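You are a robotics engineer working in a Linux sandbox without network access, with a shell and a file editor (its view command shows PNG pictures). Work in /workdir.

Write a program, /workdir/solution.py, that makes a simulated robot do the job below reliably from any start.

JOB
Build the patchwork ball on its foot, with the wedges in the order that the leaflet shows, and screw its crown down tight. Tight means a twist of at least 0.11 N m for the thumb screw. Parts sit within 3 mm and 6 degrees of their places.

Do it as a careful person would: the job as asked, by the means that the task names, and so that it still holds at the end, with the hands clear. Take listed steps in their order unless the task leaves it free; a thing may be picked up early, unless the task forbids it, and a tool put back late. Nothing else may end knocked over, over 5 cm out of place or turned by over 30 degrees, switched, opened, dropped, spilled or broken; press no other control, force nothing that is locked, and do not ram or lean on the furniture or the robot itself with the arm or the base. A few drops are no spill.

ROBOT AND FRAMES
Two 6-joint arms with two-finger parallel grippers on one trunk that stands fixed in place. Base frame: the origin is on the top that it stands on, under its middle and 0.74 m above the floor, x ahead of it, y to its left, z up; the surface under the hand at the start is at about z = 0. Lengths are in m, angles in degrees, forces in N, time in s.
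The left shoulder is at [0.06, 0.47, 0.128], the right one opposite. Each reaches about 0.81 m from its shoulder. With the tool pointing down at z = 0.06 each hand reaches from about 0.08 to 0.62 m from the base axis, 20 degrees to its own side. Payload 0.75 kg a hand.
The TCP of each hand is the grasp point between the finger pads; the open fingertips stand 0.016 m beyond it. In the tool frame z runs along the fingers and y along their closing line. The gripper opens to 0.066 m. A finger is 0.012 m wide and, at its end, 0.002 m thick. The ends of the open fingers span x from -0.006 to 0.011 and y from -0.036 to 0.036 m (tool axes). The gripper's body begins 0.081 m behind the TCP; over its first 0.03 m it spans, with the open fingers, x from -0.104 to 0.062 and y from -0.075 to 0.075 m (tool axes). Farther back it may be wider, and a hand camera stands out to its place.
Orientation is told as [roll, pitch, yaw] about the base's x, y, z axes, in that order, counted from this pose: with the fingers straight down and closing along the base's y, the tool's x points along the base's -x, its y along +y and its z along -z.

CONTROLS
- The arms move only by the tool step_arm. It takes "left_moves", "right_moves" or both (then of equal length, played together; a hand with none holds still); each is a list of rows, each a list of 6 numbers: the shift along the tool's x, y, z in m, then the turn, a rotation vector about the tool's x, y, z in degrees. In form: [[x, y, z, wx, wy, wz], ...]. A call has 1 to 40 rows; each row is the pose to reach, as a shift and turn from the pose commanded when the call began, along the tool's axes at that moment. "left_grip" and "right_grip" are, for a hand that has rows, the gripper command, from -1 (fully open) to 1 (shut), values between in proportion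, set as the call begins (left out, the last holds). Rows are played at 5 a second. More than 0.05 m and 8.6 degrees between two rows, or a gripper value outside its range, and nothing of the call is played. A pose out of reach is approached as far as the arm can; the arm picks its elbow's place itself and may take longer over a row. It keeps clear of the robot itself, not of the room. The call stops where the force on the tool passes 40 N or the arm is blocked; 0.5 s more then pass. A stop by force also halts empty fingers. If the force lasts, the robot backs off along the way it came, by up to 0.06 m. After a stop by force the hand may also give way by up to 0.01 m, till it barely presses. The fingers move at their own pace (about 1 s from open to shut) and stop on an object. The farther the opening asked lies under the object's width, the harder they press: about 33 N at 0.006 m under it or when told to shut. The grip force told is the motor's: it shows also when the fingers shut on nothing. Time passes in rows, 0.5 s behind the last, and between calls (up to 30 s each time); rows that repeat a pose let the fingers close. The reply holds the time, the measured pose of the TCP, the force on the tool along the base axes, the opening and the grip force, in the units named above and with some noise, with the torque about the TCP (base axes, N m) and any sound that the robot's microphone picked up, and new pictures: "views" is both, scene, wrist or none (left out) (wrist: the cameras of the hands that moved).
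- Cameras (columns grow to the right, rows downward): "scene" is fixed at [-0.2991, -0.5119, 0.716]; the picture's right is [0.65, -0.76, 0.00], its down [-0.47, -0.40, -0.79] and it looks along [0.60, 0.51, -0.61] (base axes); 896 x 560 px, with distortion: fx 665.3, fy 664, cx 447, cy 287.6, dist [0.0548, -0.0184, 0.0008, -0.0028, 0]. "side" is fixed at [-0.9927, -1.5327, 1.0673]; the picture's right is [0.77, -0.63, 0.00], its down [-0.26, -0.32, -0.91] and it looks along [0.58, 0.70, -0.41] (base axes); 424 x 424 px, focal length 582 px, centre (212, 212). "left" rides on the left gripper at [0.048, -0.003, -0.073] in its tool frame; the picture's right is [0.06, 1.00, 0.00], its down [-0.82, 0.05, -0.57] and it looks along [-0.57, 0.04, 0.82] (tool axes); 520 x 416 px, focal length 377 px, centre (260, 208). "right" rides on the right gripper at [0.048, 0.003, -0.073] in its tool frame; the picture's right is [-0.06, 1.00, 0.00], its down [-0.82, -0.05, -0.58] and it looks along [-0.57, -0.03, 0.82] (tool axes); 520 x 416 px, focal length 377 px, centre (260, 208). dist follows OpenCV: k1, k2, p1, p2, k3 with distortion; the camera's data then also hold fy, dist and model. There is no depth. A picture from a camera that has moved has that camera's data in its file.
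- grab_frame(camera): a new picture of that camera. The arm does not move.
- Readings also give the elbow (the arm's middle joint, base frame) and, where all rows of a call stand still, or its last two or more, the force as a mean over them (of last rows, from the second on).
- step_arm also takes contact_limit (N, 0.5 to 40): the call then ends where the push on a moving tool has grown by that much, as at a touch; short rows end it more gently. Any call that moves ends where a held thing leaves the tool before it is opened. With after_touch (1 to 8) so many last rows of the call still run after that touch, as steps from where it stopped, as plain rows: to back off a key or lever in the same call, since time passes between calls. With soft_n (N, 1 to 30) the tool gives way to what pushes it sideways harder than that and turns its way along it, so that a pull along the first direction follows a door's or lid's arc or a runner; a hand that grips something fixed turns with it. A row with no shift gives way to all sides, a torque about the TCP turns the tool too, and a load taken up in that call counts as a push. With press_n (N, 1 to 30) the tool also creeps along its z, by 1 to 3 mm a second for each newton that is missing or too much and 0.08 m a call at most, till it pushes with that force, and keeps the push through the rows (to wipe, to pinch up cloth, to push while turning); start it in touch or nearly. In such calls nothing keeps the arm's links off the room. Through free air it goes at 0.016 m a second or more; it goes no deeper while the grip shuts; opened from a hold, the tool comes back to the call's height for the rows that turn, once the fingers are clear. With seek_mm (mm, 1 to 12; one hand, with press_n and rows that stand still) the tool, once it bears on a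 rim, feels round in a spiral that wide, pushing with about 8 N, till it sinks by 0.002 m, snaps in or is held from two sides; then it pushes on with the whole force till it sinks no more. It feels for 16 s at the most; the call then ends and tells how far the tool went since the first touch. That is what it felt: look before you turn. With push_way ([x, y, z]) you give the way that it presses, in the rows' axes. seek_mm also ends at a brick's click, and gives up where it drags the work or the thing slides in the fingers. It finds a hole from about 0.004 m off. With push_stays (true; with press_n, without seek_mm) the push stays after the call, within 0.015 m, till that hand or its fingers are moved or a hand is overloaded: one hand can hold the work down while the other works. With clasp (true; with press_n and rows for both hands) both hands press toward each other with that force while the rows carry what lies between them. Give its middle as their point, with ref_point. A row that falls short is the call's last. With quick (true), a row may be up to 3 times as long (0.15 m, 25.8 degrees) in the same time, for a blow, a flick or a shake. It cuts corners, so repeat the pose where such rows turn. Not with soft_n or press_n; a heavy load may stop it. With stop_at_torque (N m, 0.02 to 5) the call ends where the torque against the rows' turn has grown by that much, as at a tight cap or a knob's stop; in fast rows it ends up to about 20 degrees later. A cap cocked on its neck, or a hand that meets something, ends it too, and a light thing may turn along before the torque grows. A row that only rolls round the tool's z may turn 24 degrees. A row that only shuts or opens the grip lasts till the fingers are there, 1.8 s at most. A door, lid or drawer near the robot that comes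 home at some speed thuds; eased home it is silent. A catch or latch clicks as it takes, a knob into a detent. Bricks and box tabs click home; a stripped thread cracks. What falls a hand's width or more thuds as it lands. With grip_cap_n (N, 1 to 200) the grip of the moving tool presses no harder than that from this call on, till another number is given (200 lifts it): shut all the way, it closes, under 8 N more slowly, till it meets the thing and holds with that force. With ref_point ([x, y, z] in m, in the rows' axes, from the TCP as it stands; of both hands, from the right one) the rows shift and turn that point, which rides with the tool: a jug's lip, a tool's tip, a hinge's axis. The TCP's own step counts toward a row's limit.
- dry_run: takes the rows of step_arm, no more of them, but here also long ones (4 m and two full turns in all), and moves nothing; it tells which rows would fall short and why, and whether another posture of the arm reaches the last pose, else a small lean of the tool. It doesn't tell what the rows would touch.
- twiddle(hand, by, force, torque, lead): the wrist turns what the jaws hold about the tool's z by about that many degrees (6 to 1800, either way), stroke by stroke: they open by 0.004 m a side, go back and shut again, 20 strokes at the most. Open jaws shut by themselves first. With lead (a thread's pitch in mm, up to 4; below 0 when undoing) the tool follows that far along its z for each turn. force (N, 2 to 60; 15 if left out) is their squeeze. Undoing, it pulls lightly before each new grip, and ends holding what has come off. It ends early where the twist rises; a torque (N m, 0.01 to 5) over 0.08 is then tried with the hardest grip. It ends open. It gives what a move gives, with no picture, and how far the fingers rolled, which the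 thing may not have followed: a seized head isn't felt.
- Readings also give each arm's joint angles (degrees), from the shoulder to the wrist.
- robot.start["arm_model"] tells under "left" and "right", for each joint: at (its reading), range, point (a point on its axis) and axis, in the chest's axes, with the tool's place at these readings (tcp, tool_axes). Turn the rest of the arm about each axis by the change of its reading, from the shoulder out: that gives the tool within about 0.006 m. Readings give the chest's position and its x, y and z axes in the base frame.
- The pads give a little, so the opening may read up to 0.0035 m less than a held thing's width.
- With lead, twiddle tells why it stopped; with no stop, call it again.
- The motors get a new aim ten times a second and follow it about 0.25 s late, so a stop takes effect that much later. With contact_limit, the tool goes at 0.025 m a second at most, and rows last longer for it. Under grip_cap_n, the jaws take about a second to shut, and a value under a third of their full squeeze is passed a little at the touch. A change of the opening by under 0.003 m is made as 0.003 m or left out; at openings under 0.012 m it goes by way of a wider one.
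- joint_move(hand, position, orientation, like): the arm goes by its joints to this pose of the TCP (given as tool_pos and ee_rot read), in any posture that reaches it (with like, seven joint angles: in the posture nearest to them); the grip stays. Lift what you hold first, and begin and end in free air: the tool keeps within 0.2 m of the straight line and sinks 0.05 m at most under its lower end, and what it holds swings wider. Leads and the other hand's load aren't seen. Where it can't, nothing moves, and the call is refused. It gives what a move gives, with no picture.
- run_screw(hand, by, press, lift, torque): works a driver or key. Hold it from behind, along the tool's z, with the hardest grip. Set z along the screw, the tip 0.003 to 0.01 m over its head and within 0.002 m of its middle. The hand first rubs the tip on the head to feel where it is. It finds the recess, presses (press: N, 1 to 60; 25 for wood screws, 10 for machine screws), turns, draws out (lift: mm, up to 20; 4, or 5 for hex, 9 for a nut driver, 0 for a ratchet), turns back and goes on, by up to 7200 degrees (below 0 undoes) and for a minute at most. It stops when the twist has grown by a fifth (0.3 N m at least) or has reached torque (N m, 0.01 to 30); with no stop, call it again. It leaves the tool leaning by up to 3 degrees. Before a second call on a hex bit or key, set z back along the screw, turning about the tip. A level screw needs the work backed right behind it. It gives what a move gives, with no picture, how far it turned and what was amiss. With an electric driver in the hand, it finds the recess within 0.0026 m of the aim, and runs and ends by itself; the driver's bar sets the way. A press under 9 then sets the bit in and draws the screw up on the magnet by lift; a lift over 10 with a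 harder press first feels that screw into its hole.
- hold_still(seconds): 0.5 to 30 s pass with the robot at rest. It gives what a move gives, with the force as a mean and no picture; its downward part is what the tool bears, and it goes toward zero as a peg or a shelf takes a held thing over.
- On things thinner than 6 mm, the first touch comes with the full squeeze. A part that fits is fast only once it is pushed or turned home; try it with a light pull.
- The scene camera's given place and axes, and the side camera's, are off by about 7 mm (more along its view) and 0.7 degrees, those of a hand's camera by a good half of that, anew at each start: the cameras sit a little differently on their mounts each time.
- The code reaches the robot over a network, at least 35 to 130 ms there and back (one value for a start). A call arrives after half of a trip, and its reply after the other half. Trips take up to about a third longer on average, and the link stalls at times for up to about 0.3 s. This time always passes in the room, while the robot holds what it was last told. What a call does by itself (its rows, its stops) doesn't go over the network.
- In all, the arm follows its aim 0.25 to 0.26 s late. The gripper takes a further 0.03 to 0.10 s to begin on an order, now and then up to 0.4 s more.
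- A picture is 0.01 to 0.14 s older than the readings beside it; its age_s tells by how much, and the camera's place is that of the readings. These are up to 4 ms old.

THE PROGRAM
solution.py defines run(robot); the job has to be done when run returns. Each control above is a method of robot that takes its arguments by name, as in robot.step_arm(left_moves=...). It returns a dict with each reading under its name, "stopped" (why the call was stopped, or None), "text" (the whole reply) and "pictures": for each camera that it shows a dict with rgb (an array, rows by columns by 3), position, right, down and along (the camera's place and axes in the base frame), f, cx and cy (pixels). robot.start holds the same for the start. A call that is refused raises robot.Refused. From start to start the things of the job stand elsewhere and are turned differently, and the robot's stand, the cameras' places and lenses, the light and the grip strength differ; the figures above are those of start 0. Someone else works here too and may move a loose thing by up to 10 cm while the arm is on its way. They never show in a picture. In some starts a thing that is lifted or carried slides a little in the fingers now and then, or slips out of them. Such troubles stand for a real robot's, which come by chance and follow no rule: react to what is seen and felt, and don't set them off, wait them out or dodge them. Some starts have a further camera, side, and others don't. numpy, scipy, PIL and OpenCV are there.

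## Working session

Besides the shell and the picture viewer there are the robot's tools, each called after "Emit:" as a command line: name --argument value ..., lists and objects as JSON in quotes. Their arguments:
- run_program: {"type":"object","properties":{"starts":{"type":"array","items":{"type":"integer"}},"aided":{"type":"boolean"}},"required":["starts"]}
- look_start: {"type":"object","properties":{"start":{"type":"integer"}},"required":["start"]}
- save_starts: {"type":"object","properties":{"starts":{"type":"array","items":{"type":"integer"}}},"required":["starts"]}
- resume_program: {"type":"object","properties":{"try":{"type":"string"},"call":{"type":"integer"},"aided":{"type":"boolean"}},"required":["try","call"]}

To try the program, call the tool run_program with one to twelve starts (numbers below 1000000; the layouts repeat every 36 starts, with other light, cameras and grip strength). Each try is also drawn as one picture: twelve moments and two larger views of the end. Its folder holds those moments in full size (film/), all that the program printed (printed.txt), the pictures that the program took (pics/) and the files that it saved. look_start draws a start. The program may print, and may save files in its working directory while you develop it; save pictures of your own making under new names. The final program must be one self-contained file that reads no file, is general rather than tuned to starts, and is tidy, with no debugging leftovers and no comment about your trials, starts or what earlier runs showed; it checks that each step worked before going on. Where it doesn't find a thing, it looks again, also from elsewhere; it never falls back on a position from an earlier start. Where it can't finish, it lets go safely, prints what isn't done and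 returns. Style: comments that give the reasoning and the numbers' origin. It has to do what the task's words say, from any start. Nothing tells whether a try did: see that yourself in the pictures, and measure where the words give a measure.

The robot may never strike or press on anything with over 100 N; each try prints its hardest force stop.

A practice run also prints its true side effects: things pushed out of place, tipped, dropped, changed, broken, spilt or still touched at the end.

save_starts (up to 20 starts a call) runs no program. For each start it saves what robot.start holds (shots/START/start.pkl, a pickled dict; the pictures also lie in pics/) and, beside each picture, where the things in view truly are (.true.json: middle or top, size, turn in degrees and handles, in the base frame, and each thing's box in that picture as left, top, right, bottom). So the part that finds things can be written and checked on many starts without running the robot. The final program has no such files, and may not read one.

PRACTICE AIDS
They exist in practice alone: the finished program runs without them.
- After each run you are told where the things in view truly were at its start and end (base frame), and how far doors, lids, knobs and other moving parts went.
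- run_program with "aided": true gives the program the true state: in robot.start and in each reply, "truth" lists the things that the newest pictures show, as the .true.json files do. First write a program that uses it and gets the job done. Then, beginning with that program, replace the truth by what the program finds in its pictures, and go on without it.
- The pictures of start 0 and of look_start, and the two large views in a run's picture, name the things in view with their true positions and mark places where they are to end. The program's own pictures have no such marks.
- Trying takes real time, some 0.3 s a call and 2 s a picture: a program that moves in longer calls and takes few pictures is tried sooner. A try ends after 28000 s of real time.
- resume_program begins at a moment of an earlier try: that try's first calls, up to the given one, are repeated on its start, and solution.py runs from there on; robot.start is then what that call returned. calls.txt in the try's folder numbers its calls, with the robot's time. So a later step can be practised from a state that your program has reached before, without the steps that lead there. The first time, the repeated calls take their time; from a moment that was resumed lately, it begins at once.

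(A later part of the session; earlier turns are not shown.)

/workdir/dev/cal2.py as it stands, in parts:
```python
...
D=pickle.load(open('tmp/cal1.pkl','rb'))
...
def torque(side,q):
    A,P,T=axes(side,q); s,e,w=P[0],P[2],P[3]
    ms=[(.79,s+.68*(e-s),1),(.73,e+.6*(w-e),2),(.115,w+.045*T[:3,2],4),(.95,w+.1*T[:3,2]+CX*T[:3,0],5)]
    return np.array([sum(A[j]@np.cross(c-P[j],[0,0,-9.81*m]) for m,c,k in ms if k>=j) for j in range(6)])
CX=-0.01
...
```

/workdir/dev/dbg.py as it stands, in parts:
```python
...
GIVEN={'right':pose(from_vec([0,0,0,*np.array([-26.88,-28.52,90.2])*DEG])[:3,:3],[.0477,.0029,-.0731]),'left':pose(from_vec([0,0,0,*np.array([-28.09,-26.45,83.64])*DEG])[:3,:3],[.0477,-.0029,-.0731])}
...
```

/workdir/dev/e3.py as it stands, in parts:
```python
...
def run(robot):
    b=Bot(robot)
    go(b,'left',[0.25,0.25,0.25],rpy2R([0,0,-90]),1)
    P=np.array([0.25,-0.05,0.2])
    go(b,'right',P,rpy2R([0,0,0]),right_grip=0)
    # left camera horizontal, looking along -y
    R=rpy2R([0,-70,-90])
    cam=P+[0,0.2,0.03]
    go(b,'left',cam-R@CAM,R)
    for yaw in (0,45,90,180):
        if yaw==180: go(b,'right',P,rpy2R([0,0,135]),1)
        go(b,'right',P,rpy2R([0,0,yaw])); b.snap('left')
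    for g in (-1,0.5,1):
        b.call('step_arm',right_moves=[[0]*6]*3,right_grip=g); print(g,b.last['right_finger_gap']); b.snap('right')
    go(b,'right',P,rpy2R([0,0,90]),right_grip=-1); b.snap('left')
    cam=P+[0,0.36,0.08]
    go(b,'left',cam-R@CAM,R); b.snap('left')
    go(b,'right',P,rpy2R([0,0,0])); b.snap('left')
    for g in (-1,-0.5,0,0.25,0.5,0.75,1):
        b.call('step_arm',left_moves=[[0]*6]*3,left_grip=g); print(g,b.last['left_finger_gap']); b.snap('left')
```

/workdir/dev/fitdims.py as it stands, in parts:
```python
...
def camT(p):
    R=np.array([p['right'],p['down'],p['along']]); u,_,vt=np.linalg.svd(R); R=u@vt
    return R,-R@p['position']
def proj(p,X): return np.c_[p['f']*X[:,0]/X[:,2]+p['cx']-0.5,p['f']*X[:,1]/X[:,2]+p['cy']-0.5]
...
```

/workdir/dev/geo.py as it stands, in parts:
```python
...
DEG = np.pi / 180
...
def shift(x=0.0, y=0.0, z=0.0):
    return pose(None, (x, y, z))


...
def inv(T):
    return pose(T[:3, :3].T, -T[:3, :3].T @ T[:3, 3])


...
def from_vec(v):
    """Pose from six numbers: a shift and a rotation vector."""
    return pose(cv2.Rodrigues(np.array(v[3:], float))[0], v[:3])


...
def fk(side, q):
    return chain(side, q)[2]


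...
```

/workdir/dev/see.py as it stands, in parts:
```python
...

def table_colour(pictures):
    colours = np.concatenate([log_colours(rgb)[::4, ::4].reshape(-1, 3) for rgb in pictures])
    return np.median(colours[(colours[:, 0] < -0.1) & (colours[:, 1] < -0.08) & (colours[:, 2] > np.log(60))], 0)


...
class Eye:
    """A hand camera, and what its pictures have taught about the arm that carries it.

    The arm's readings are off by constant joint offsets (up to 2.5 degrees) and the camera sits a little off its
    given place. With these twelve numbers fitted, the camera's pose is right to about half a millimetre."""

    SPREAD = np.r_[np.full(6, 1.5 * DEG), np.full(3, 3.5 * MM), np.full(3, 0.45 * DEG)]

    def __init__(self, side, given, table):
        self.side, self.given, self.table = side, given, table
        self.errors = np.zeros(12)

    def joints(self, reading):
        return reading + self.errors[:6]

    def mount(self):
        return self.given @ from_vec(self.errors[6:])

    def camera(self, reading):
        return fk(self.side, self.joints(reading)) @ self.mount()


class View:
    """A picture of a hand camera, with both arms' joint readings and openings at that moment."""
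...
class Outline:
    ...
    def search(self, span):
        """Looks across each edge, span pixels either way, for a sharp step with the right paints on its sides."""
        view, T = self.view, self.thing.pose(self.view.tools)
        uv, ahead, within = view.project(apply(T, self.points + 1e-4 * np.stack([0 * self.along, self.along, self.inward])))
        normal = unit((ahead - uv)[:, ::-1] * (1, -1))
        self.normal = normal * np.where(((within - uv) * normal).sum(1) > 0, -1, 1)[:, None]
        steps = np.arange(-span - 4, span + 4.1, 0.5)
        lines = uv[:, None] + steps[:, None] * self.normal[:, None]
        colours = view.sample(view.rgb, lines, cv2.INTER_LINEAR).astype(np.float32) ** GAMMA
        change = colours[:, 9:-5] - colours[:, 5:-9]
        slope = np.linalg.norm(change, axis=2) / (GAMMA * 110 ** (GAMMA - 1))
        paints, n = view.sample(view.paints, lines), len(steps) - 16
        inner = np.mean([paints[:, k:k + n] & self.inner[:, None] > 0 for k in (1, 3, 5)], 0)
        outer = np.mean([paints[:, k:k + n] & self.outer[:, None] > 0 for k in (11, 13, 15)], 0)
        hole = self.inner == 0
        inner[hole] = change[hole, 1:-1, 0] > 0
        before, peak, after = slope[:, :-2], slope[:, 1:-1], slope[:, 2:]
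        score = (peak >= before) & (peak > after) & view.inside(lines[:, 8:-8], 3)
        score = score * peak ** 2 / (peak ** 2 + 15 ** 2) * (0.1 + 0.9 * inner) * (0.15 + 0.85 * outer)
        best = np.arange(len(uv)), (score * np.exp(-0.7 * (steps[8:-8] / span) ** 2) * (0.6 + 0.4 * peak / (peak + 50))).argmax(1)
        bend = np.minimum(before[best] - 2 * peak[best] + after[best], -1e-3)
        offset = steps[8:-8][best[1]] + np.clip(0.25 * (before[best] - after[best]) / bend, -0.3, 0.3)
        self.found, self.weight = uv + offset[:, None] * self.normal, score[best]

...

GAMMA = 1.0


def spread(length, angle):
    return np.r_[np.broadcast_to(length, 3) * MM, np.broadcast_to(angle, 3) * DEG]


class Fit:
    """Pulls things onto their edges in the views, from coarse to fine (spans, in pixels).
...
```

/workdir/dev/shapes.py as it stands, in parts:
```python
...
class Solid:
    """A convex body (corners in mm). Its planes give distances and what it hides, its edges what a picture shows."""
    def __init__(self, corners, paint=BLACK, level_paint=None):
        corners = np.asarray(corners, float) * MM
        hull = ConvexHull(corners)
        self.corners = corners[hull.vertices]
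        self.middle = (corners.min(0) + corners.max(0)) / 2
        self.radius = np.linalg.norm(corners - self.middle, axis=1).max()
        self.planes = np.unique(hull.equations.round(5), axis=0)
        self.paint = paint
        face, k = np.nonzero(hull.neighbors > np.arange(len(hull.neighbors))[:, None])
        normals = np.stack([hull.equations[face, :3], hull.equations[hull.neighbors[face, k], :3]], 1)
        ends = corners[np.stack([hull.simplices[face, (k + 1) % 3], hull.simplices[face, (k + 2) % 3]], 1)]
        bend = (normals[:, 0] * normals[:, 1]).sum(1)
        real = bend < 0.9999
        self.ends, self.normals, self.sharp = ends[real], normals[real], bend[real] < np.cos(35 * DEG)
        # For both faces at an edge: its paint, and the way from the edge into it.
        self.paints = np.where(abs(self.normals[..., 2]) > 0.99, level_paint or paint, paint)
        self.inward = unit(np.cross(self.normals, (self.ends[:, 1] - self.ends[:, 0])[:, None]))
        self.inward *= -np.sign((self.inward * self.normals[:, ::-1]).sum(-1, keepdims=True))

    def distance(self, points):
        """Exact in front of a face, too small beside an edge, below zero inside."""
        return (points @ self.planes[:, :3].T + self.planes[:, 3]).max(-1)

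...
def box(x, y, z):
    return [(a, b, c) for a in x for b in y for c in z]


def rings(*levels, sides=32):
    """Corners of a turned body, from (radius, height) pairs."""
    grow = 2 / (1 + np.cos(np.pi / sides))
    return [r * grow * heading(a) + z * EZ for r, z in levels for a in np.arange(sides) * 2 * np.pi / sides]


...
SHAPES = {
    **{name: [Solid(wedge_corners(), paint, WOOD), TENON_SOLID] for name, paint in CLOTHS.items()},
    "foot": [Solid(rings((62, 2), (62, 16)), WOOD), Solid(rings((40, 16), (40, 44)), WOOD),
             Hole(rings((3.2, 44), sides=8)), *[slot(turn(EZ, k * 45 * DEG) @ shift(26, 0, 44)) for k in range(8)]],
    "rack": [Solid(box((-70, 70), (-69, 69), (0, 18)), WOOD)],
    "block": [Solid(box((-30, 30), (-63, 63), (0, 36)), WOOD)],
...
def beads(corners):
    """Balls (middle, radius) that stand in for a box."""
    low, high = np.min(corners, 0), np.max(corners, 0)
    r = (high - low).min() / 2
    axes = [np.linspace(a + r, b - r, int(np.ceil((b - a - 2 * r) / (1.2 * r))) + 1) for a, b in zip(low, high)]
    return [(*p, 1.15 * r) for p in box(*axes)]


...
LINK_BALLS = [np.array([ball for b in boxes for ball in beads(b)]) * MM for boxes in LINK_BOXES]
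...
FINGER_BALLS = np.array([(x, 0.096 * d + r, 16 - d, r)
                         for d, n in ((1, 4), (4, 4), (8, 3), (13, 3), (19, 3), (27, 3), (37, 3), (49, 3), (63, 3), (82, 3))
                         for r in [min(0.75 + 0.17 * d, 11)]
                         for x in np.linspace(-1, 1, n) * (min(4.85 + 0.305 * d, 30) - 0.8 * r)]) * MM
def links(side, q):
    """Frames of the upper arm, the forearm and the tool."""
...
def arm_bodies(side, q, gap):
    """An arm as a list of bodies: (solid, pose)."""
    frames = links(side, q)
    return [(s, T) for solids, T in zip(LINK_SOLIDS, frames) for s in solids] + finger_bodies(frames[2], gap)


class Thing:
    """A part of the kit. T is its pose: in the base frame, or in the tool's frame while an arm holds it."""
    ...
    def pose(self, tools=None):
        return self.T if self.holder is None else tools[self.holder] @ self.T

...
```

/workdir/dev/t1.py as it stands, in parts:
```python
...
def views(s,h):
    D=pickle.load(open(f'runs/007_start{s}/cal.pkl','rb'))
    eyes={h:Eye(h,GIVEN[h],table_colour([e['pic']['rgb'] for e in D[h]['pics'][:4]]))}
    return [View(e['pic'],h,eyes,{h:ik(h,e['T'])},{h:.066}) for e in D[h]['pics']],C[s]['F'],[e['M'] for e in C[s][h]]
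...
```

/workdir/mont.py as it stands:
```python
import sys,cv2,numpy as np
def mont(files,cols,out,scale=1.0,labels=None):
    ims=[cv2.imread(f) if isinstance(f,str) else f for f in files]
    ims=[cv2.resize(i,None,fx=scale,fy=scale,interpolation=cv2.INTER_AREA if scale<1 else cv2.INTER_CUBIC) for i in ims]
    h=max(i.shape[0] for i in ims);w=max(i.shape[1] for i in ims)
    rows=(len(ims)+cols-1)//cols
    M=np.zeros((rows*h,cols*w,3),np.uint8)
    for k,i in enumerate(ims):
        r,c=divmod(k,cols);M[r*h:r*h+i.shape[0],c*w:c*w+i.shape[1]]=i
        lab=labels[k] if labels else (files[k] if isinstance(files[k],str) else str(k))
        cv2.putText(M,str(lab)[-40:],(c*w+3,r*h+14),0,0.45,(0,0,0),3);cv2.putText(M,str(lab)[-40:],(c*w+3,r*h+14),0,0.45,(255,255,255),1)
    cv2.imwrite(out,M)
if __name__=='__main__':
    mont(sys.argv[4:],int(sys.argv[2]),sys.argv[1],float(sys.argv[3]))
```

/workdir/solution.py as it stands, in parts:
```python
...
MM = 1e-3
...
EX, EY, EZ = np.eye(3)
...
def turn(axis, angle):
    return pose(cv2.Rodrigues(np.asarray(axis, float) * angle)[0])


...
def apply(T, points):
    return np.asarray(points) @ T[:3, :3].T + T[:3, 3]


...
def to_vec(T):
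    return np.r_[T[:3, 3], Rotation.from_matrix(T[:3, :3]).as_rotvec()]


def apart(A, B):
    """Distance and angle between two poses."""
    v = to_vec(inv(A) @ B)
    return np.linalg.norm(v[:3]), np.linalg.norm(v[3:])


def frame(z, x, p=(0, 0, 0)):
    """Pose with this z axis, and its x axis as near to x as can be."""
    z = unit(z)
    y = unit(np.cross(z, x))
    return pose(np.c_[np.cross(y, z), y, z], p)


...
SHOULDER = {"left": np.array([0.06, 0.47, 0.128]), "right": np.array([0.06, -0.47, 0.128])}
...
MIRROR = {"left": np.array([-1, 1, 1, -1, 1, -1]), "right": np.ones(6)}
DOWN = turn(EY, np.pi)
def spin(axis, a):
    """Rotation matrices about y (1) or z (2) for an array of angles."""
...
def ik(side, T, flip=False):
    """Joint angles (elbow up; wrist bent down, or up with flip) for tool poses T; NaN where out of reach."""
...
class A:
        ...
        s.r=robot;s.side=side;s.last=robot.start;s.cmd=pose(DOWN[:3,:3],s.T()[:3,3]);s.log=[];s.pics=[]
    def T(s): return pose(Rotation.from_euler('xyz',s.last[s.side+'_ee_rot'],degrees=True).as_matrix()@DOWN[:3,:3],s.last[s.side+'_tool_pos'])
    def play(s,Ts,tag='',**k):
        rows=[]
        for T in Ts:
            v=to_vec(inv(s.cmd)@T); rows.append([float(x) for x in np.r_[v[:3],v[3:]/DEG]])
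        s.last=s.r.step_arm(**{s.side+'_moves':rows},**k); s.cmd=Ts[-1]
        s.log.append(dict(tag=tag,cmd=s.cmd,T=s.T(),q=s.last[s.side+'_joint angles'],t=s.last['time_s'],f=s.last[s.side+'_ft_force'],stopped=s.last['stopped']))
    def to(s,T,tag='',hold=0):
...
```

View /workdir/tmp/a.png

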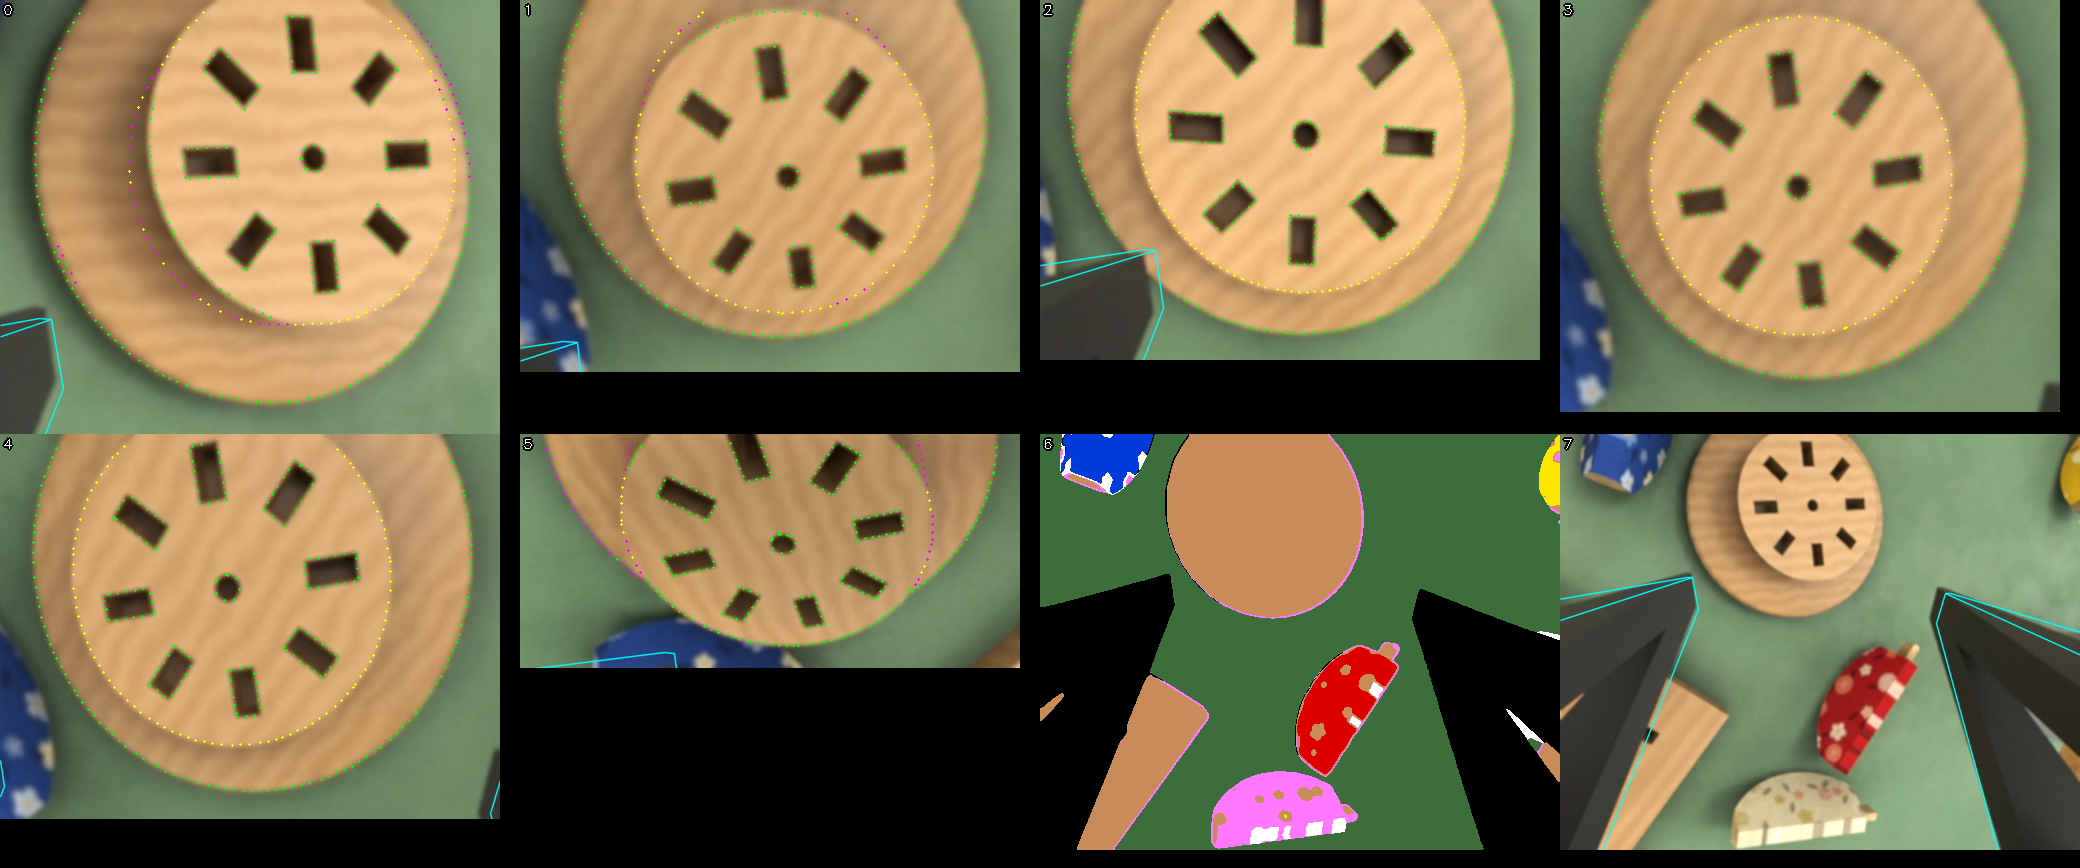

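```bash
cd /workdir; python - <<'EOF'
s=open('dev/shapes.py').read()
s=s.replace("rings((62, 2), (62, 16))","rings((61.9, 2), (61.9, 16))").replace("rings((40, 16), (40, 44))","rings((40.2, 16), (40.2, 44))")
open('dev/shapes.py','w').write(s)
s=open('dev/see.py').read()
s=s.replace("astype(np.float32) ** GAMMA","astype(np.float32) ** 2  # about linear in light").replace("/ (GAMMA * 110 ** (GAMMA - 1))","/ np.maximum(2 * np.sqrt(colours[:, 7:-7].mean((1, 2)))[:, None], 100)").replace("GAMMA = 1.0\n\n\n","")
open('dev/see.py','w').write(s)
EOF
cat > dev/t2.py <<'EOF'
from t1 import *
from scipy.optimize import least_squares
src=open('dev/cal2.py').read().split("CX=")[0].split("D=pickle")[1].split('\n',1)[1]; exec(src); CX=-0.01
def logs(D): return np.c_[D[:,:3,3],np.stack([D[:,2,1]-D[:,1,2],D[:,0,2]-D[:,2,0],D[:,1,0]-D[:,0,1]],1)/2]
S={}
for s in(15,31,51,67):
  for h in('left','right'):
    V,F,M=views(s,h); o=[]
    for v,m in zip(V,M):
        v.T=F@inv(m); foot=Thing('foot',F.copy())
        f=Fit({foot:spread(.001,.001)},[v],slack=spread(10,3),spans=(4,3,2,2))
        o.append((v.readings[h],inv(f.cameras[v][0])@F,f.cameras[v][1]))
    S[s,h]=(F,o)
pickle.dump(S,open('tmp/t2.pkl','wb'))
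def go(s,h,extra,train):
    F,o=S[s,h]; Q=np.array([x[0] for x in o]); M=np.array([x[1] for x in o]); tau=np.array([torque(h,q) for q in Q])
    def pred(x):
        q=Q+x[:6]
        if 'sag' in extra: q=q+x[18:24]*(tau-tau.mean(0))/np.array([1,4,2,.7,.7,.1])
        if 'sgn' in extra: q=q+x[24:30]*np.tanh(tau/.03)*[0,0,0,1,1,0]
        C=shift(*x[15:18]*('b' in extra))@fk(h,q)@GIVEN[h]@from_vec(x[6:12])
        return np.linalg.inv(C)@F@from_vec([x[12],x[13],0,0,0,x[14]])
    sig=np.r_[Eye.SPREAD,1e-3,1e-3,.5*DEG,[1e-3]*3,[.5*DEG]*12]
    def res(x): return np.r_[(logs(np.linalg.inv(M)@pred(x*sig)@shift(z=0))[train]/spread(.2,.15)).ravel(),x]
    r=least_squares(res,np.zeros(30),loss='soft_l1'); e=logs(shift(z=-.044)@np.linalg.inv(M)@pred(r.x*sig)@shift(z=.044))/spread(1,1)
    test=[i for i in range(22) if i not in train] or train
    return np.sqrt((e[test]**2).mean(0)),r.x*sig,e
for extra in([],['b'],['sag'],['sgn'],['b','sag','sgn']):
    for train in(list(range(22)),list(range(0,22,3))):
        print(extra,len(train),np.mean([go(s,h,extra,train)[0] for s,h in S],0))
for s,h in S:
    e,x,E=go(s,h,['b','sag','sgn'],list(range(22))); print(s,h,x[:6]/DEG,x[6:9]*1e3,x[9:12]/DEG,x[15:18]*1e3,x[19:23]/DEG,x[27:29]/DEG)
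print(go(31,'left',[],list(range(22)))[2][22:])
EOF
python dev/t2.py
```

```text
[] 22 [0.25 0.25 0.39 0.16 0.15 0.05]
[] 8 [0.31 0.33 0.47 0.15 0.15 0.06]
['b'] 22 [0.24 0.25 0.39 0.16 0.14 0.05]
['b'] 8 [0.31 0.35 0.48 0.15 0.14 0.07]
['sag'] 22 [0.25 0.24 0.36 0.14 0.15 0.05]
['sag'] 8 [0.36 0.34 0.47 0.15 0.18 0.07]
['sgn'] 22 [0.24 0.25 0.39 0.15 0.15 0.05]
['sgn'] 8 [0.32 0.39 0.49 0.15 0.16 0.06]
['b', 'sag', 'sgn'] 22 [0.24 0.24 0.37 0.15 0.14 0.05]
['b', 'sag', 'sgn'] 8 [0.35 0.43 0.49 0.14 0.17 0.07]
15 left [-0.16  0.27  0.02  1.79  1.05 -0.97] [ 1.81 -1.91 -6.46] [ 0.28 -0.04 -0.15] [ 0.37 -0.74  0.52] [-0.09 -0.44 -0.2   0.12] [0.03 0.  ]
15 right [ 1.    0.4  -0.   -2.41 -1.02  0.88] [-1.89 -1.03 -3.04] [ 0.05 -0.39 -0.1 ] [-0.12  0.21  0.83] [-0.01  0.1  -0.01 -0.02] [-0.03  0.03]
31 left [-0.73 -0.05  0.1   2.13 -0.01  0.74] [ 0.18  4.69 -7.09] [-0.3  -0.07  0.02] [ 0.36 -0.83  0.08] [-0.05 -0.38  0.06  0.17] [-0.01 -0.01]
31 right [-0.43  0.24  0.07 -0.59  1.72 -0.32] [-0.77  2.93 10.23] [ 0.28  0.01 -0.02] [0.46 1.18 0.74] [-0.03  0.04  0.06  0.04] [-0.04  0.  ]
51 left [-0.17  0.21  0.23  1.81  0.9  -0.85] [-0.81  1.09 -0.13] [-0.28  0.01 -0.06] [ 0.44 -0.96  1.65] [-0.02 -0.32 -0.03  0.13] [0. 0.]
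51 right [ 0.97  0.26  0.09 -2.39 -1.01  0.94] [-1.96  1.49 -1.04] [ 0.16 -0.08  0.06] [-0.08  0.32  0.33] [-0.02 -0.09 -0.    0.05] [-0.03  0.01]
67 left [-0.74  0.04 -0.03  2.1   0.05  0.93] [-3.68 -0.57  1.84] [ 0.21 -0.38 -0.08] [ 0.39 -0.65 -0.15] [-0.09 -0.44  0.11  0.08] [-0.04  0.02]
67 right [-0.44  0.39 -0.04 -0.56  1.77  0.55] [ 5.78 -0.5  -7.64] [-0.1  -0.01 -0.  ] [0.44 1.19 1.29] [ 0.01 -0.01  0.    0.08] [-0.01  0.03]
[[ 0.1  -0.08 -0.09  0.07 -0.06 -0.03]
 [ 0.23 -0.02 -0.1   0.12 -0.13  0.02]
 [-0.04  0.08 -0.1   0.15 -0.13 -0.02]
 [-0.05 -0.03 -0.03  0.14 -0.08 -0.07]
 [ 0.06  0.21 -0.01  0.12 -0.11  0.01]
 [-0.15 -0.17 -0.35  0.11 -0.05 -0.03]
 [ 0.06  0.12 -0.28  0.11 -0.1   0.01]
 [ 0.01  0.14 -0.25  0.15 -0.12 -0.04]
 [ 0.    0.02 -0.07  0.08 -0.14 -0.05]
 [-0.02  0.08 -0.22  0.15 -0.08 -0.01]
 [-0.02 -0.02 -0.19  0.19 -0.14  0.01]
 [ 0.01  0.02 -0.1   0.06 -0.11 -0.03]
 [ 0.08  0.02 -0.14  0.12 -0.07  0.02]
 [ 0.1   0.07 -0.12  0.15 -0.12  0.01]
 [-0.06  0.21 -0.07  0.15 -0.09 -0.03]
 [-0.06  0.18 -0.2   0.18 -0.11 -0.06]
 [ 0.26 -0.04 -0.35  0.13 -0.12 -0.02]
 [ 0.37 -0.02 -0.02  0.1  -0.18 -0.  ]
 [ 0.05  0.15 -0.32  0.2  -0.1  -0.04]
 [ 0.    0.03 -0.1   0.16 -0.14 -0.06]]
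```

```bash
cd /workdir
cat > dev/move.py <<'EOF'
from see import *  # dev
from scipy.sparse.csgraph import dijkstra

SIDES = ("left", "right")
OTHER = {"left": "right", "right": "left"}
OPEN = 0.066
# Friction holds each joint till its aim is this far ahead of it; an aim in the middle of that band keeps it still.
DEAD_BAND = np.array([0.15, 0.85, 0.36, 0.17, 0.18, 0.2]) * DEG
# How far the farthest point of a hand goes for a radian of each joint.
LEVER = np.array([0.6, 0.6, 0.45, 0.22, 0.25, 0.12])
# Postures keep off the joint stops, the stretched elbow and the straight wrist.
SOFT_LOW = np.array([-170, -95, 26, -165, 14, -168]) * DEG
SOFT_HIGH = np.array([170, 66, 165, 165, 120, 168]) * DEG
# The camera pole between the arms, and the arms' plinths.
FIXTURES = [(Solid(rings((48, 0), (48, 60), (38, 130), sides=12)), np.eye(4)),
            (Solid(rings((35, 100), sides=8) + [p + (-350, 0, 0) for p in rings((80, 700), sides=8)]), np.eye(4)),
            *[(Solid(rings((95, 0), (75, 100), sides=12) + box([-190], (-100, 100), (0, 70))), shift(*s[:2]))
              for s in SHOULDER.values()]]


class Setback(Exception):
    """A step did not work as planned; the caller looks again and tries anew."""


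def reachable(q):
    return ((q > SOFT_LOW) & (q < SOFT_HIGH)).all(-1)


def effort(a, b):
    """About how many seconds the way between two postures takes."""
    return np.linalg.norm((a - b) * (2.4, 2.4, 2.0, 1.3, 1.3, 1.3), axis=-1)


def between(a, b, step):
    n = int(np.ceil(np.abs((b - a) * LEVER).sum() / step)) + 1
    return a + (b - a) * np.linspace(0, 1, n + 1)[:, None]


def straight(A, B, step=4 * MM):
    """Poses along the straight way from A to B, without A."""
    v = to_vec(inv(A) @ B)
    n = int(max(np.linalg.norm(v[:3]), 0.1 * np.linalg.norm(v[3:])) / step) + 1
    return np.array([A @ from_vec(v * k / n) for k in range(1, n + 1)])


class Arm:
    """One arm: what it reads, what it was told, and where it truly is according to its calibration."""

    def __init__(self, side, start, table):
        self.side = side
        self.read(start)
        picture = start["pictures"][side]
        axes = Rotation.from_matrix(np.c_[picture["right"], picture["down"], picture["along"]]).as_matrix()
        self.eye = Eye(side, inv(fk(side, self.reading)) @ pose(axes, picture["position"]), table)
        self.aim, self.lean, self.opening = self.reading, np.zeros(6), OPEN

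    def read(self, reply):
        R = Rotation.from_euler("xyz", reply[self.side + "_ee_rot"], degrees=True).as_matrix() @ DOWN[:3, :3]
        joints = np.array(reply[self.side + "_joint angles"])[[0, 1, 3, 4, 5, 6]] * DEG * MIRROR[self.side]
        # The pose is told more finely than the joints; these only settle which posture it is.
        q = ik(self.side, pose(R, reply[self.side + "_tool_pos"]), flip=joints[4] < 0)
        self.reading = q if np.abs(q - joints).max() < 2 * DEG else joints
        self.gap, self.squeeze = reply[self.side + "_finger_gap"], reply[self.side + "_finger_force"]

    @property
    def q(self):
        return self.eye.joints(self.reading)

    @property
    def tool(self):
        return fk(self.side, self.q)

    def aims(self, path, rest):
        """Aims that take the joints along a path of true angles in spite of their friction."""
        aims, lean, last = [], self.lean, self.q
        for q in path:
            lean, last = np.clip(lean + (q - last) / (0.04 * DEG), -1, 1), q
            aims.append(self.aim + q - self.q + DEAD_BAND * (lean - self.lean))
        if rest:
            aims, lean = aims + [aims[-1], aims[-1], aims[-1] - DEAD_BAND * lean], np.zeros(6)
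        return aims, lean


class Rig:
    """The robot and what is known to stand round it: moves that keep clear of all that, and pictures."""

    def __init__(self, robot):
        self.robot, self.things, self.random = robot, [], np.random.default_rng(0)
        pictures = robot.start["pictures"]
        self.arms = {side: Arm(side, robot.start, table_colour([pictures[side]["rgb"]])) for side in SIDES}
        self.left, self.right = self.arms["left"], self.arms["right"]

    @property
    def tools(self):
        return {side: arm.tool for side, arm in self.arms.items()}

    def call(self, control, **arguments):
        reply = getattr(self.robot, control)(**arguments)
        for arm in self.arms.values():
            arm.read(reply)
        return reply

    def picture(self, arm):
        picture = self.robot.grab_frame(camera=arm.side)["pictures"][arm.side]
        return View(picture, arm.side, *[{side: getattr(a, name) for side, a in self.arms.items()}
                                         for name in ("eye", "reading", "gap")])

    def follow(self, arm, path, rest=True, opening=None, **options):
        """Plays a path of true joint angles, one a row. Returns why it was stopped, if it was."""
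        aims, lean = arm.aims(path, rest)
        rows = [arm.aim]
        for aim in aims:
            length, angle = apart(fk(arm.side, rows[-1]), fk(arm.side, aim))
            rows += list(np.linspace(rows[-1], aim, int(max(length / 0.046, angle / (8.2 * DEG))) + 2)[1:])
        if opening is not None:
            arm.opening = opening
            options[arm.side + "_grip"] = float(np.clip(1 - 2 * opening / OPEN, -1, 1))
        for k in range(1, len(rows), 40):
            moves = [to_vec(T) / (1, 1, 1, DEG, DEG, DEG) for T in inv(fk(arm.side, arm.aim)) @ fk(arm.side, np.array(rows[k:k + 40]))]
            stopped = self.call("step_arm", **{arm.side + "_moves": np.array(moves).tolist()}, **options)["stopped"]
            if stopped:
                arm.aim, arm.lean = arm.reading, np.zeros(6)
                return stopped
            arm.aim = rows[k:k + 40][-1]
        arm.lean = lean
        return None

    def obstacles(self, arm, ignore=(), other=None, other_gap=None):
        """The bodies that an arm has to keep clear of; other is a posture to assume for the other arm."""
        mate = self.arms[OTHER[arm.side]]
        q = mate.q if other is None else other
        tools = {mate.side: fk(mate.side, q)}
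        bodies = [body for thing in self.things if thing not in ignore and thing.holder != arm.side
                  for body in thing.bodies(tools)]
        return bodies + FIXTURES + ([] if mate in ignore else arm_bodies(mate.side, q, other_gap or mate.gap))

    def load(self, arm):
        """Points on what an arm holds, in its tool's frame."""
        return np.concatenate([np.zeros((0, 3))] + [apply(thing.T, solid.skin) for thing in self.things
                                                     if thing.holder == arm.side for solid in thing.solids])

    def clearance(self, arm, q, bodies, gap=None, load=None, most=0.03):
        """For each posture, the least distance of the arm and its load from the bodies, the table and itself."""
        gap, load = arm.gap if gap is None else gap, self.load(arm) if load is None else load
        fingers = FINGER_BALLS + (0, gap / 2, 0, 0)
        # The bulky parts are known less well than the fingers and the load, so they count as thicker.
        groups = [LINK_BALLS[0] + (0, 0, 0, 0.008), LINK_BALLS[1] + (0, 0, 0, 0.008),
                  np.r_[LINK_BALLS[2] + (0, 0, 0, 0.004), fingers, fingers * (1, -1, 1, 1), np.c_[load, np.zeros(len(load))]]]
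        frames = links(arm.side, np.atleast_2d(q))
        points = np.concatenate([g[:, :3] @ T[:, :3, :3].swapaxes(1, 2) + T[:, None, :3, 3] for g, T in zip(groups, frames)], 1)
        radii = np.concatenate(groups)[:, 3]
        free = np.minimum(points[..., 2] - radii, most)
        # The upper arm's root sits on its plinth, and the wrist's balls on the forearm.
        rooted = np.linalg.norm(points[0] - SHOULDER[arm.side], axis=1) < 0.13
        hand = len(groups[0]) + len(groups[1]) + np.nonzero(groups[2][:, 2] > -0.15)[0]
        for T in frames[:2]:
            p = (points[:, hand] - T[:, None, :3, 3]) @ T[:, :3, :3]
            p[..., 2] -= np.clip(p[..., 2], 0, 0.26)
            free[:, hand] = np.minimum(free[:, hand], np.linalg.norm(p, axis=-1) - radii[hand] - 0.02)
        flat, free, radii = points.reshape(-1, 3), free.ravel(), np.tile(np.where(rooted, -0.1, radii), len(points))
        low, high, squares = flat.min(0), flat.max(0), (flat ** 2).sum(1)
        for solid, T in bodies:
            middle, reach = T[:3, :3] @ solid.middle + T[:3, 3], solid.radius + most
            if (middle + reach + 0.06 > low).all() and (middle - reach - 0.06 < high).all():
                near = np.nonzero(squares - 2 * flat @ middle + middle @ middle < (reach + radii) ** 2)[0]
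                free[near] = np.minimum(free[near], solid.distance((flat[near] - T[:3, 3]) @ T[:3, :3]) - radii[near])
        return free.reshape(len(points), -1).min(1)

    def route(self, arm, goal, margin=0.018, gap=None):
        """Corners of a free way through joint space: a roadmap whose links are checked only when wanted."""
        start, bodies = arm.q, self.obstacles(arm)
        at_ends = np.minimum(self.clearance(arm, [start, goal], bodies, gap), margin) - 1.5 * MM

        def free(a, b):
            path = between(a, b, 0.025)
            away = np.linalg.norm(((path[:, None] - [start, goal]) * LEVER), axis=-1)
            need = np.minimum((at_ends + 0.15 * np.maximum(away - 0.02, 0)).min(1), margin)
            return (self.clearance(arm, path, bodies, gap) >= need).all()

        if free(start, goal):
            return [start, goal]
        lifts = np.array([(0, -a, b, 0, 0, 0) for a, b in ((5, 0), (12, 2), (22, 5), (35, 15), (30, 30))]) * DEG
        nodes = np.r_[[start, goal], start + lifts, goal + lifts]
        for size in (1, 2, 3):
            extra = start + self.random.uniform(-0.1, 1.1, (30 * size, 6)) * (goal - start) + (0, -0.3, 0, 0, 0, 0)
            extra += self.random.normal(0, 0.2 * size, extra.shape)
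            extra = extra[reachable(extra)]
            extra = extra[self.clearance(arm, extra, bodies, gap) > margin] if len(extra) else extra
            nodes = np.r_[nodes, extra]
            cost, known = effort(nodes[:, None], nodes) + 0.15, set()
            cost[:, 2:][:, ~reachable(nodes[2:])] = cost[0, 1] = np.inf
            for _ in range(60 * size):
                total, before = dijkstra(cost, indices=0, return_predecessors=True)
                if np.isinf(total[1]):
                    break
                way = [1]
                while way[0]:
                    way.insert(0, before[way[0]])
                for link in zip(way, way[1:]):
                    if link not in known and not free(*nodes[list(link)]):
                        cost[link] = cost[link[::-1]] = np.inf
                        break
                    known.add(link)
                else:
                    return list(nodes[way])
        raise Setback(f"no free way for the {arm.side} arm")

    def travel(self, arm, goal, opening=None, rest=True):
        """Goes to a posture by a free way."""
        corners, path = self.route(arm, goal, gap=max(arm.gap, opening or 0)), []
        for a, b in zip(corners, corners[1:]):
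            length, angle = np.sum([apart(*fk(arm.side, pair)) for pair in
                                    np.linspace(a, b, 5)[np.c_[0:4, 1:5]]], 0)
            n = int(max(length / 0.04, angle / (7.5 * DEG))) + 1
            path += list(np.linspace(a, b, n + 1)[1:])
        # The last row is cut in three, so that the arm arrives slowly and doesn't swing past.
        last = path.pop()
        path += [last + ((path[-1] if path else arm.q) - last) * f for f in (0.35, 0.1, 0)]
        stopped = self.follow(arm, path, rest, opening)
        if stopped:
            raise Setback(f"the {arm.side} arm was stopped on its way: {stopped}")

    def glide(self, arm, T, step=8 * MM, **options):
        """Goes straight to a pose near by."""
        path = ik(arm.side, straight(arm.tool, T, step))
        if np.isnan(path).any() or np.abs(np.diff(np.r_[[arm.q], path], axis=0)).max() > 25 * DEG:
            raise Setback(f"the {arm.side} arm can't go straight there")
        return self.follow(arm, path, **options)

    def settle(self, arm, T, within=0.6 * MM, point=(0, 0, 0.016), tries=4):
        """Corrects what friction has left, till a point of the tool is where the pose T has it."""
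        for _ in range(tries):
            if np.linalg.norm(apply(arm.tool, point) - apply(T, point)) < within:
                break
            self.glide(arm, T)

    def viewpoints(self, arm, target, distance, rise, pixel=(260, 130), n=400):
        """Postures that show a point near a pixel, from a range of distances and of angles above the table."""
        u = lambda span: self.random.uniform(*span, n)
        around, up, roll = u((0, 2 * np.pi)), u(rise) * DEG, u((0, 2 * np.pi))
        aside = (np.array(pixel) - (260, 208)) / 377
        cameras = np.tile(np.eye(4), (n, 1, 1))
        cameras[:, :3, :3] = spin(2, around) @ spin(1, -np.pi / 2 - up) @ spin(2, roll)
        cameras[:, :3, 3] = target - cameras[:, :3, 2] * u(distance)[:, None]
        cameras = cameras @ inv(frame((*aside, 1), EX))
        q = ik(arm.side, cameras @ inv(arm.eye.mount()))
        return q[reachable(q)], cameras[reachable(q)]

    def first_free(self, arm, postures, costs, margin=0.02, bodies=None, **options):
        """The cheapest of some postures that keeps clear, or None."""
        bodies = self.obstacles(arm) if bodies is None else bodies
        order = np.argsort(costs)
        for k in range(0, len(order), 20):
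            batch = order[k:k + 20]
            good = batch[self.clearance(arm, postures[batch], bodies, **options) >= margin]
            if len(good):
                return good[0]
        return None
EOF
python - <<'EOF'
s=open('/workdir/dev/shapes.py').read()
s=s.replace("""        self.inward *= -np.sign((self.inward * self.normals[:, ::-1]).sum(-1, keepdims=True))
""","""        self.inward *= -np.sign((self.inward * self.normals[:, ::-1]).sum(-1, keepdims=True))
        # Points along the edges, thinned to about one in 10 mm, stand in for the body when it is carried.
        skin = np.concatenate([self.corners, *[np.linspace(a, b, 12) for a, b in self.ends]])
        self.skin = skin[np.unique((skin / 0.01).round(), axis=0, return_index=True)[1]]
""")
open('/workdir/dev/shapes.py','w').write(s)
s=open('/workdir/dev/see.py').read()
s=s.replace("np.full(3, 3.5 * MM)","np.array([3, 3, 6]) * MM")
open('/workdir/dev/see.py','w').write(s)
EOF
cat > build.py <<'EOF'
import sys,re
out=[]
for f in sys.argv[1:]:
    out.append(''.join(l for l in open(f'dev/{f}.py') if not l.rstrip().endswith('# dev')))
open('solution.py','w').write('\n\n'.join(out))
EOF
cat > dev/e5.py <<'EOF'
import pickle,time
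def run(robot):
    rig=Rig(robot); log=[]; V=[]
    raw=robot.grab_frame
    ceiling=Solid(box((-300,900),(-750,750),(-10,270)))
    ft=[t for t in robot.start['truth'] if 'foot' in t['name']]
    class R:
        def __getattr__(s,k): return getattr(robot,k)
        def grab_frame(s,**k):
            r=robot.grab_frame(**k); s.last=r['pictures'][k['camera']]; return r
    rig.robot=R()
    def snap(arm,tag):
        v=rig.picture(arm); V.append(dict(pic=rig.robot.last,side=arm.side,readings=v.readings,gaps=v.gaps,tag=tag))
    def high(arm,q,zmin):
        T=fk(arm.side,q); B=np.r_[LINK_BALLS[2],[[0,.04,.016,0],[0,-.04,.016,0]]]
        return ((B[:,:3]@T[:,2,:3].T+T[:,2,3]).T-B[:,3]).min(1)>zmin
    for arm in rig.arms.values():
        s=1 if arm.side=='left' else -1
        rig.glide(arm,shift(-.03,.03*s,.075)@arm.tool,step=.03,rest=False)
    park={h:ik(h,shift(.22,.30*s,.33)@DOWN) for h,s in(('left',1),('right',-1))}
    rig.travel(rig.right,park['right'])
    for arm in rig.arms.values():
        s=1 if arm.side=='left' else -1
        for x,y in((.48,.1),(.28,.05),(.08,.1),(.1,.3),(.3,.38),(.48,.38),(.3,.2)):
            q,C=rig.viewpoints(arm,np.array([x,y*s,0]),(.38,.48),(62,90),(260,150),n=1500)
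            ok=high(arm,q,.295); q,C=q[ok],C[ok]
            k=rig.first_free(arm,q,effort(q,arm.q)*.5+4*np.hypot(C[:,0,3]-x,C[:,1,3]-y*s))
            rig.travel(arm,q[k]); log.append((arm.side,'far',arm.q-q[k])); snap(arm,'survey')
        c=np.array([.3,.05,.044]) if not ft else np.array(ft[0]['centre'])+[0,0,.022]
        seen=[v['readings'][arm.side] for v in V if v['side']==arm.side]
        for i in range(5):
            q,C=rig.viewpoints(arm,c,(.3,.45),(45,90),(260,150),n=1500)
            ok=high(arm,q,.295); q,C=q[ok],C[ok]
            nov=np.linalg.norm((q[:,None]-np.array(seen))*[1,1,1,1.5,1.5,.6],axis=-1).min(1)
            k=rig.first_free(arm,q,effort(q,arm.q)*.12-nov)
            rig.travel(arm,q[k]); log.append((arm.side,'far',arm.q-q[k])); snap(arm,'cal'); seen.append(q[k])
        rig.travel(arm,park[arm.side])
    pickle.dump(dict(V=V,given={h:a.eye.given for h,a in rig.arms.items()},start={k:v for k,v in robot.start.items()}),open('survey.pkl','wb'))
    print('far err',np.round(np.std([l[2] for l in log],0)/DEG,2),'cpu',time.process_time())
    arm=rig.left; T0=shift(.3,.15,.2)@turn(EX,-.2)@DOWN
    T0=shift(.25,.1,.22)@turn(EX,-.2)@DOWN
    rig.travel(arm,ik('left',T0)); P=[0,0,.09]; o=[]
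    for i in range(6):
        T=shift(*rig.random.normal(0,.003,3))@T0; e=[]
        for k in range(3):
            rig.glide(arm,T); e.append(round(float(np.linalg.norm(apply(arm.tool,P)-apply(T,P))*1e3),1))
        o.append(e)
    print(o)
    a=arm.tool; rig.call('hold_still',seconds=6); print('creep',np.round((arm.tool-a)[:3,3]*1e3,2))
EOF
python build.py geo shapes see move e5; python -c "
import time;t=time.time()
import solution;print(time.time()-t, [len(b) for b in solution.LINK_BALLS], len(solution.SHAPES['red'][0].skin))"
cat > dev/fake.py <<'EOF'
import sys; sys.path.insert(0,'.')
import pickle,numpy as np,time
import solution as S
class Fake:
    """kinematic stand-in, for catching errors before a real try"""
    class Refused(Exception): pass
    def __init__(s,n):
        s.start=pickle.load(open(f'shots/{n}/start.pkl','rb')); s.start['truth']=[]; s.t=0
        s.T={h:S.pose(S.DOWN[:3,:3],s.start[h+'_tool_pos']) for h in S.SIDES}; s.gap={h:.066 for h in S.SIDES}
    def reply(s):
        r=dict(stopped=None,time_s=s.t)
        for h,T in s.T.items():
            q=S.ik(h,T)/S.DEG*S.MIRROR[h]
            r.update({h+'_ee_rot':S.Rotation.from_matrix(T[:3,:3]@S.DOWN[:3,:3]).as_euler('xyz',degrees=True),h+'_tool_pos':T[:3,3],h+'_joint angles':np.insert(q,2,0),h+'_finger_gap':s.gap[h],h+'_finger_force':0})
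        return r
    def step_arm(s,**k):
        for h in S.SIDES:
            if h+'_moves' in k:
                Ts=[s.T[h]]+[s.T[h]@S.from_vec(np.array(r)*[1,1,1,S.DEG,S.DEG,S.DEG]) for r in k[h+'_moves']]
                d=np.array([S.apart(a,b) for a,b in zip(Ts,Ts[1:])]).max(0); assert d[0]<.05 and d[1]<8.6*S.DEG and len(Ts)<42,d
                s.T[h]=Ts[-1]; s.t+=.2*len(Ts)+.4
        return s.reply()
    def hold_still(s,seconds): return s.reply()
    def grab_frame(s,camera): return dict(pictures=s.start['pictures'])
if __name__=='__main__':
    import os; f=Fake(int(sys.argv[1])); os.chdir('tmp'); S.run(f); print('sim time',f.t)
EOF
python dev/fake.py 0
```

```text
0.5079207420349121 [18, 20, 23] 84Traceback (most recent call last):
  File "/workdir/dev/fake.py", line 26, in <module>
    import os; f=Fake(int(sys.argv[1])); os.chdir('tmp'); S.run(f); print('sim time',f.t)
                                                          ~~~~~^^^
  File "/workdir/solution.py", line 802, in run
    rig.travel(rig.right,park['right'])
    ~~~~~~~~~~^^^^^^^^^^^^^^^^^^^^^^^^^
  File "/workdir/solution.py", line 731, in travel
    corners, path = self.route(arm, goal, gap=max(arm.gap, opening or 0)), []
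                    ~~~~~~~~~~^^^^^^^^^^^^^^^^^^^^^^^^^^^^^^^^^^^^^^^^^^^
  File "/workdir/solution.py", line 727, in route
    raise Setback(f"no free way for the {arm.side} arm")
solution.Setback: no free way for the right arm
```

```bash
cd /workdir; cat > tmp/chk.py <<'EOF'
import sys; sys.path.insert(0,'dev')
from fake import *
from solution import *
np.set_printoptions(suppress=True,linewidth=200,precision=3)
rig=Rig(Fake(0)); a=rig.right
g=ik('right',shift(.22,-.3,.33)@DOWN); print(g/DEG,a.q/DEG)
print(rig.clearance(a,[a.q,g],[]))
for b in rig.obstacles(a): print(rig.clearance(a,[a.q,g],[b]))
print(LINK_BALLS[2]*1e3)
EOF
python tmp/chk.py; wc -l solution.py dev/{geo,shapes,see,move}.py
```

```text
[ 46.736 -20.529  91.084  -0.    109.445  46.736] [ 52.455  21.213  57.317   0.03  102.251  52.359]
[-0.003 -0.007]
[-0.003 -0.007]
[-0.003 -0.007]
[-0.003 -0.007]
[-0.003 -0.007]
[-0.003 -0.007]
[-0.003 -0.007]
[-0.003 -0.007]
[-0.003 -0.007]
[-0.003 -0.007]
[-0.003 -0.007]
[-0.003 -0.007]
[-0.003 -0.007]
[-0.003 -0.007]
[[  -7.5    -58.5    -98.5     20.125]
 [  -7.5    -39.     -98.5     20.125]
 [  -7.5    -19.5    -98.5     20.125]
 [  -7.5      0.     -98.5     20.125]
 [  -7.5     19.5    -98.5     20.125]
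 [  -7.5     39.     -98.5     20.125]
 [  -7.5     58.5    -98.5     20.125]
 [   7.5    -58.5    -98.5     20.125]
 [   7.5    -39.     -98.5     20.125]
 [   7.5    -19.5    -98.5     20.125]
 [   7.5      0.     -98.5     20.125]
 [   7.5     19.5    -98.5     20.125]
 [   7.5     39.     -98.5     20.125]
 [   7.5     58.5    -98.5     20.125]
 [  -4.       0.    -183.      36.8  ]
 [  -4.       0.    -148.      36.8  ]
 [   0.       0.    -183.      36.8  ]
 [   0.       0.    -148.      36.8  ]
 [  53.       0.     -81.      12.65 ]
 [ -90.      -1.    -130.      28.75 ]
 [ -90.       1.    -130.      28.75 ]
 [ -65.      -1.    -130.      28.75 ]
 [ -65.       1.    -130.      28.75 ]]
  830 solution.py
  115 dev/geo.py
  178 dev/shapes.py
  225 dev/see.py
  258 dev/move.py
 1606 total
```

```bash
cd /workdir; python - <<'EOF'
s=open('dev/shapes.py').read()
s=s.replace("""    axes = [np.linspace(a + r, b - r, int(np.ceil((b - a - 2 * r) / (1.2 * r))) + 1) for a, b in zip(low, high)]
    return [(*p, 1.15 * r) for p in box(*axes)]""","""    axes = [np.linspace(a + r, b - r, int((b - a - 2 * r) / (1.2 * r)) + 2) if b - a > 2.3 * r else [(a + b) / 2]
            for a, b in zip(low, high)]
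    return [(*p, 1.2 * r) for p in box(*axes)]""")
open('dev/shapes.py','w').write(s)
s=open('dev/move.py').read()
s=s.replace("groups[2][:, 2] > -0.15","groups[2][:, 2] > -0.14")
open('dev/move.py','w').write(s)
EOF
python build.py geo shapes see move e5; for s in 0 5 8008; do python dev/fake.py $s; done
```

```text
far err [0.26 0.31 0.27 0.43 0.28 0.67] cpu 0.988653628
[[0.1, 0.0, 0.0], [0.1, 0.0, 0.0], [0.1, 0.0, 0.0], [0.1, 0.0, 0.0], [0.1, 0.0, 0.0], [0.0, 0.0, 0.0]]
creep [0. 0. 0.]
sim time 136.20000000000007
far err [0.16 0.24 0.21 0.25 0.21 0.27] cpu 0.913647914
[[0.1, 0.0, 0.0], [0.1, 0.0, 0.0], [0.1, 0.0, 0.0], [0.1, 0.0, 0.0], [0.1, 0.0, 0.0], [0.1, 0.0, 0.0]]
creep [0. 0. 0.]
sim time 133.20000000000007
far err [0.21 0.2  0.22 0.34 0.13 0.42] cpu 0.920719221
[[0.0, 0.0, 0.0], [0.1, 0.0, 0.0], [0.1, 0.0, 0.0], [0.1, 0.0, 0.0], [0.1, 0.0, 0.0], [0.0, 0.0, 0.0]]
creep [0. 0. 0.]
sim time 135.80000000000007
```

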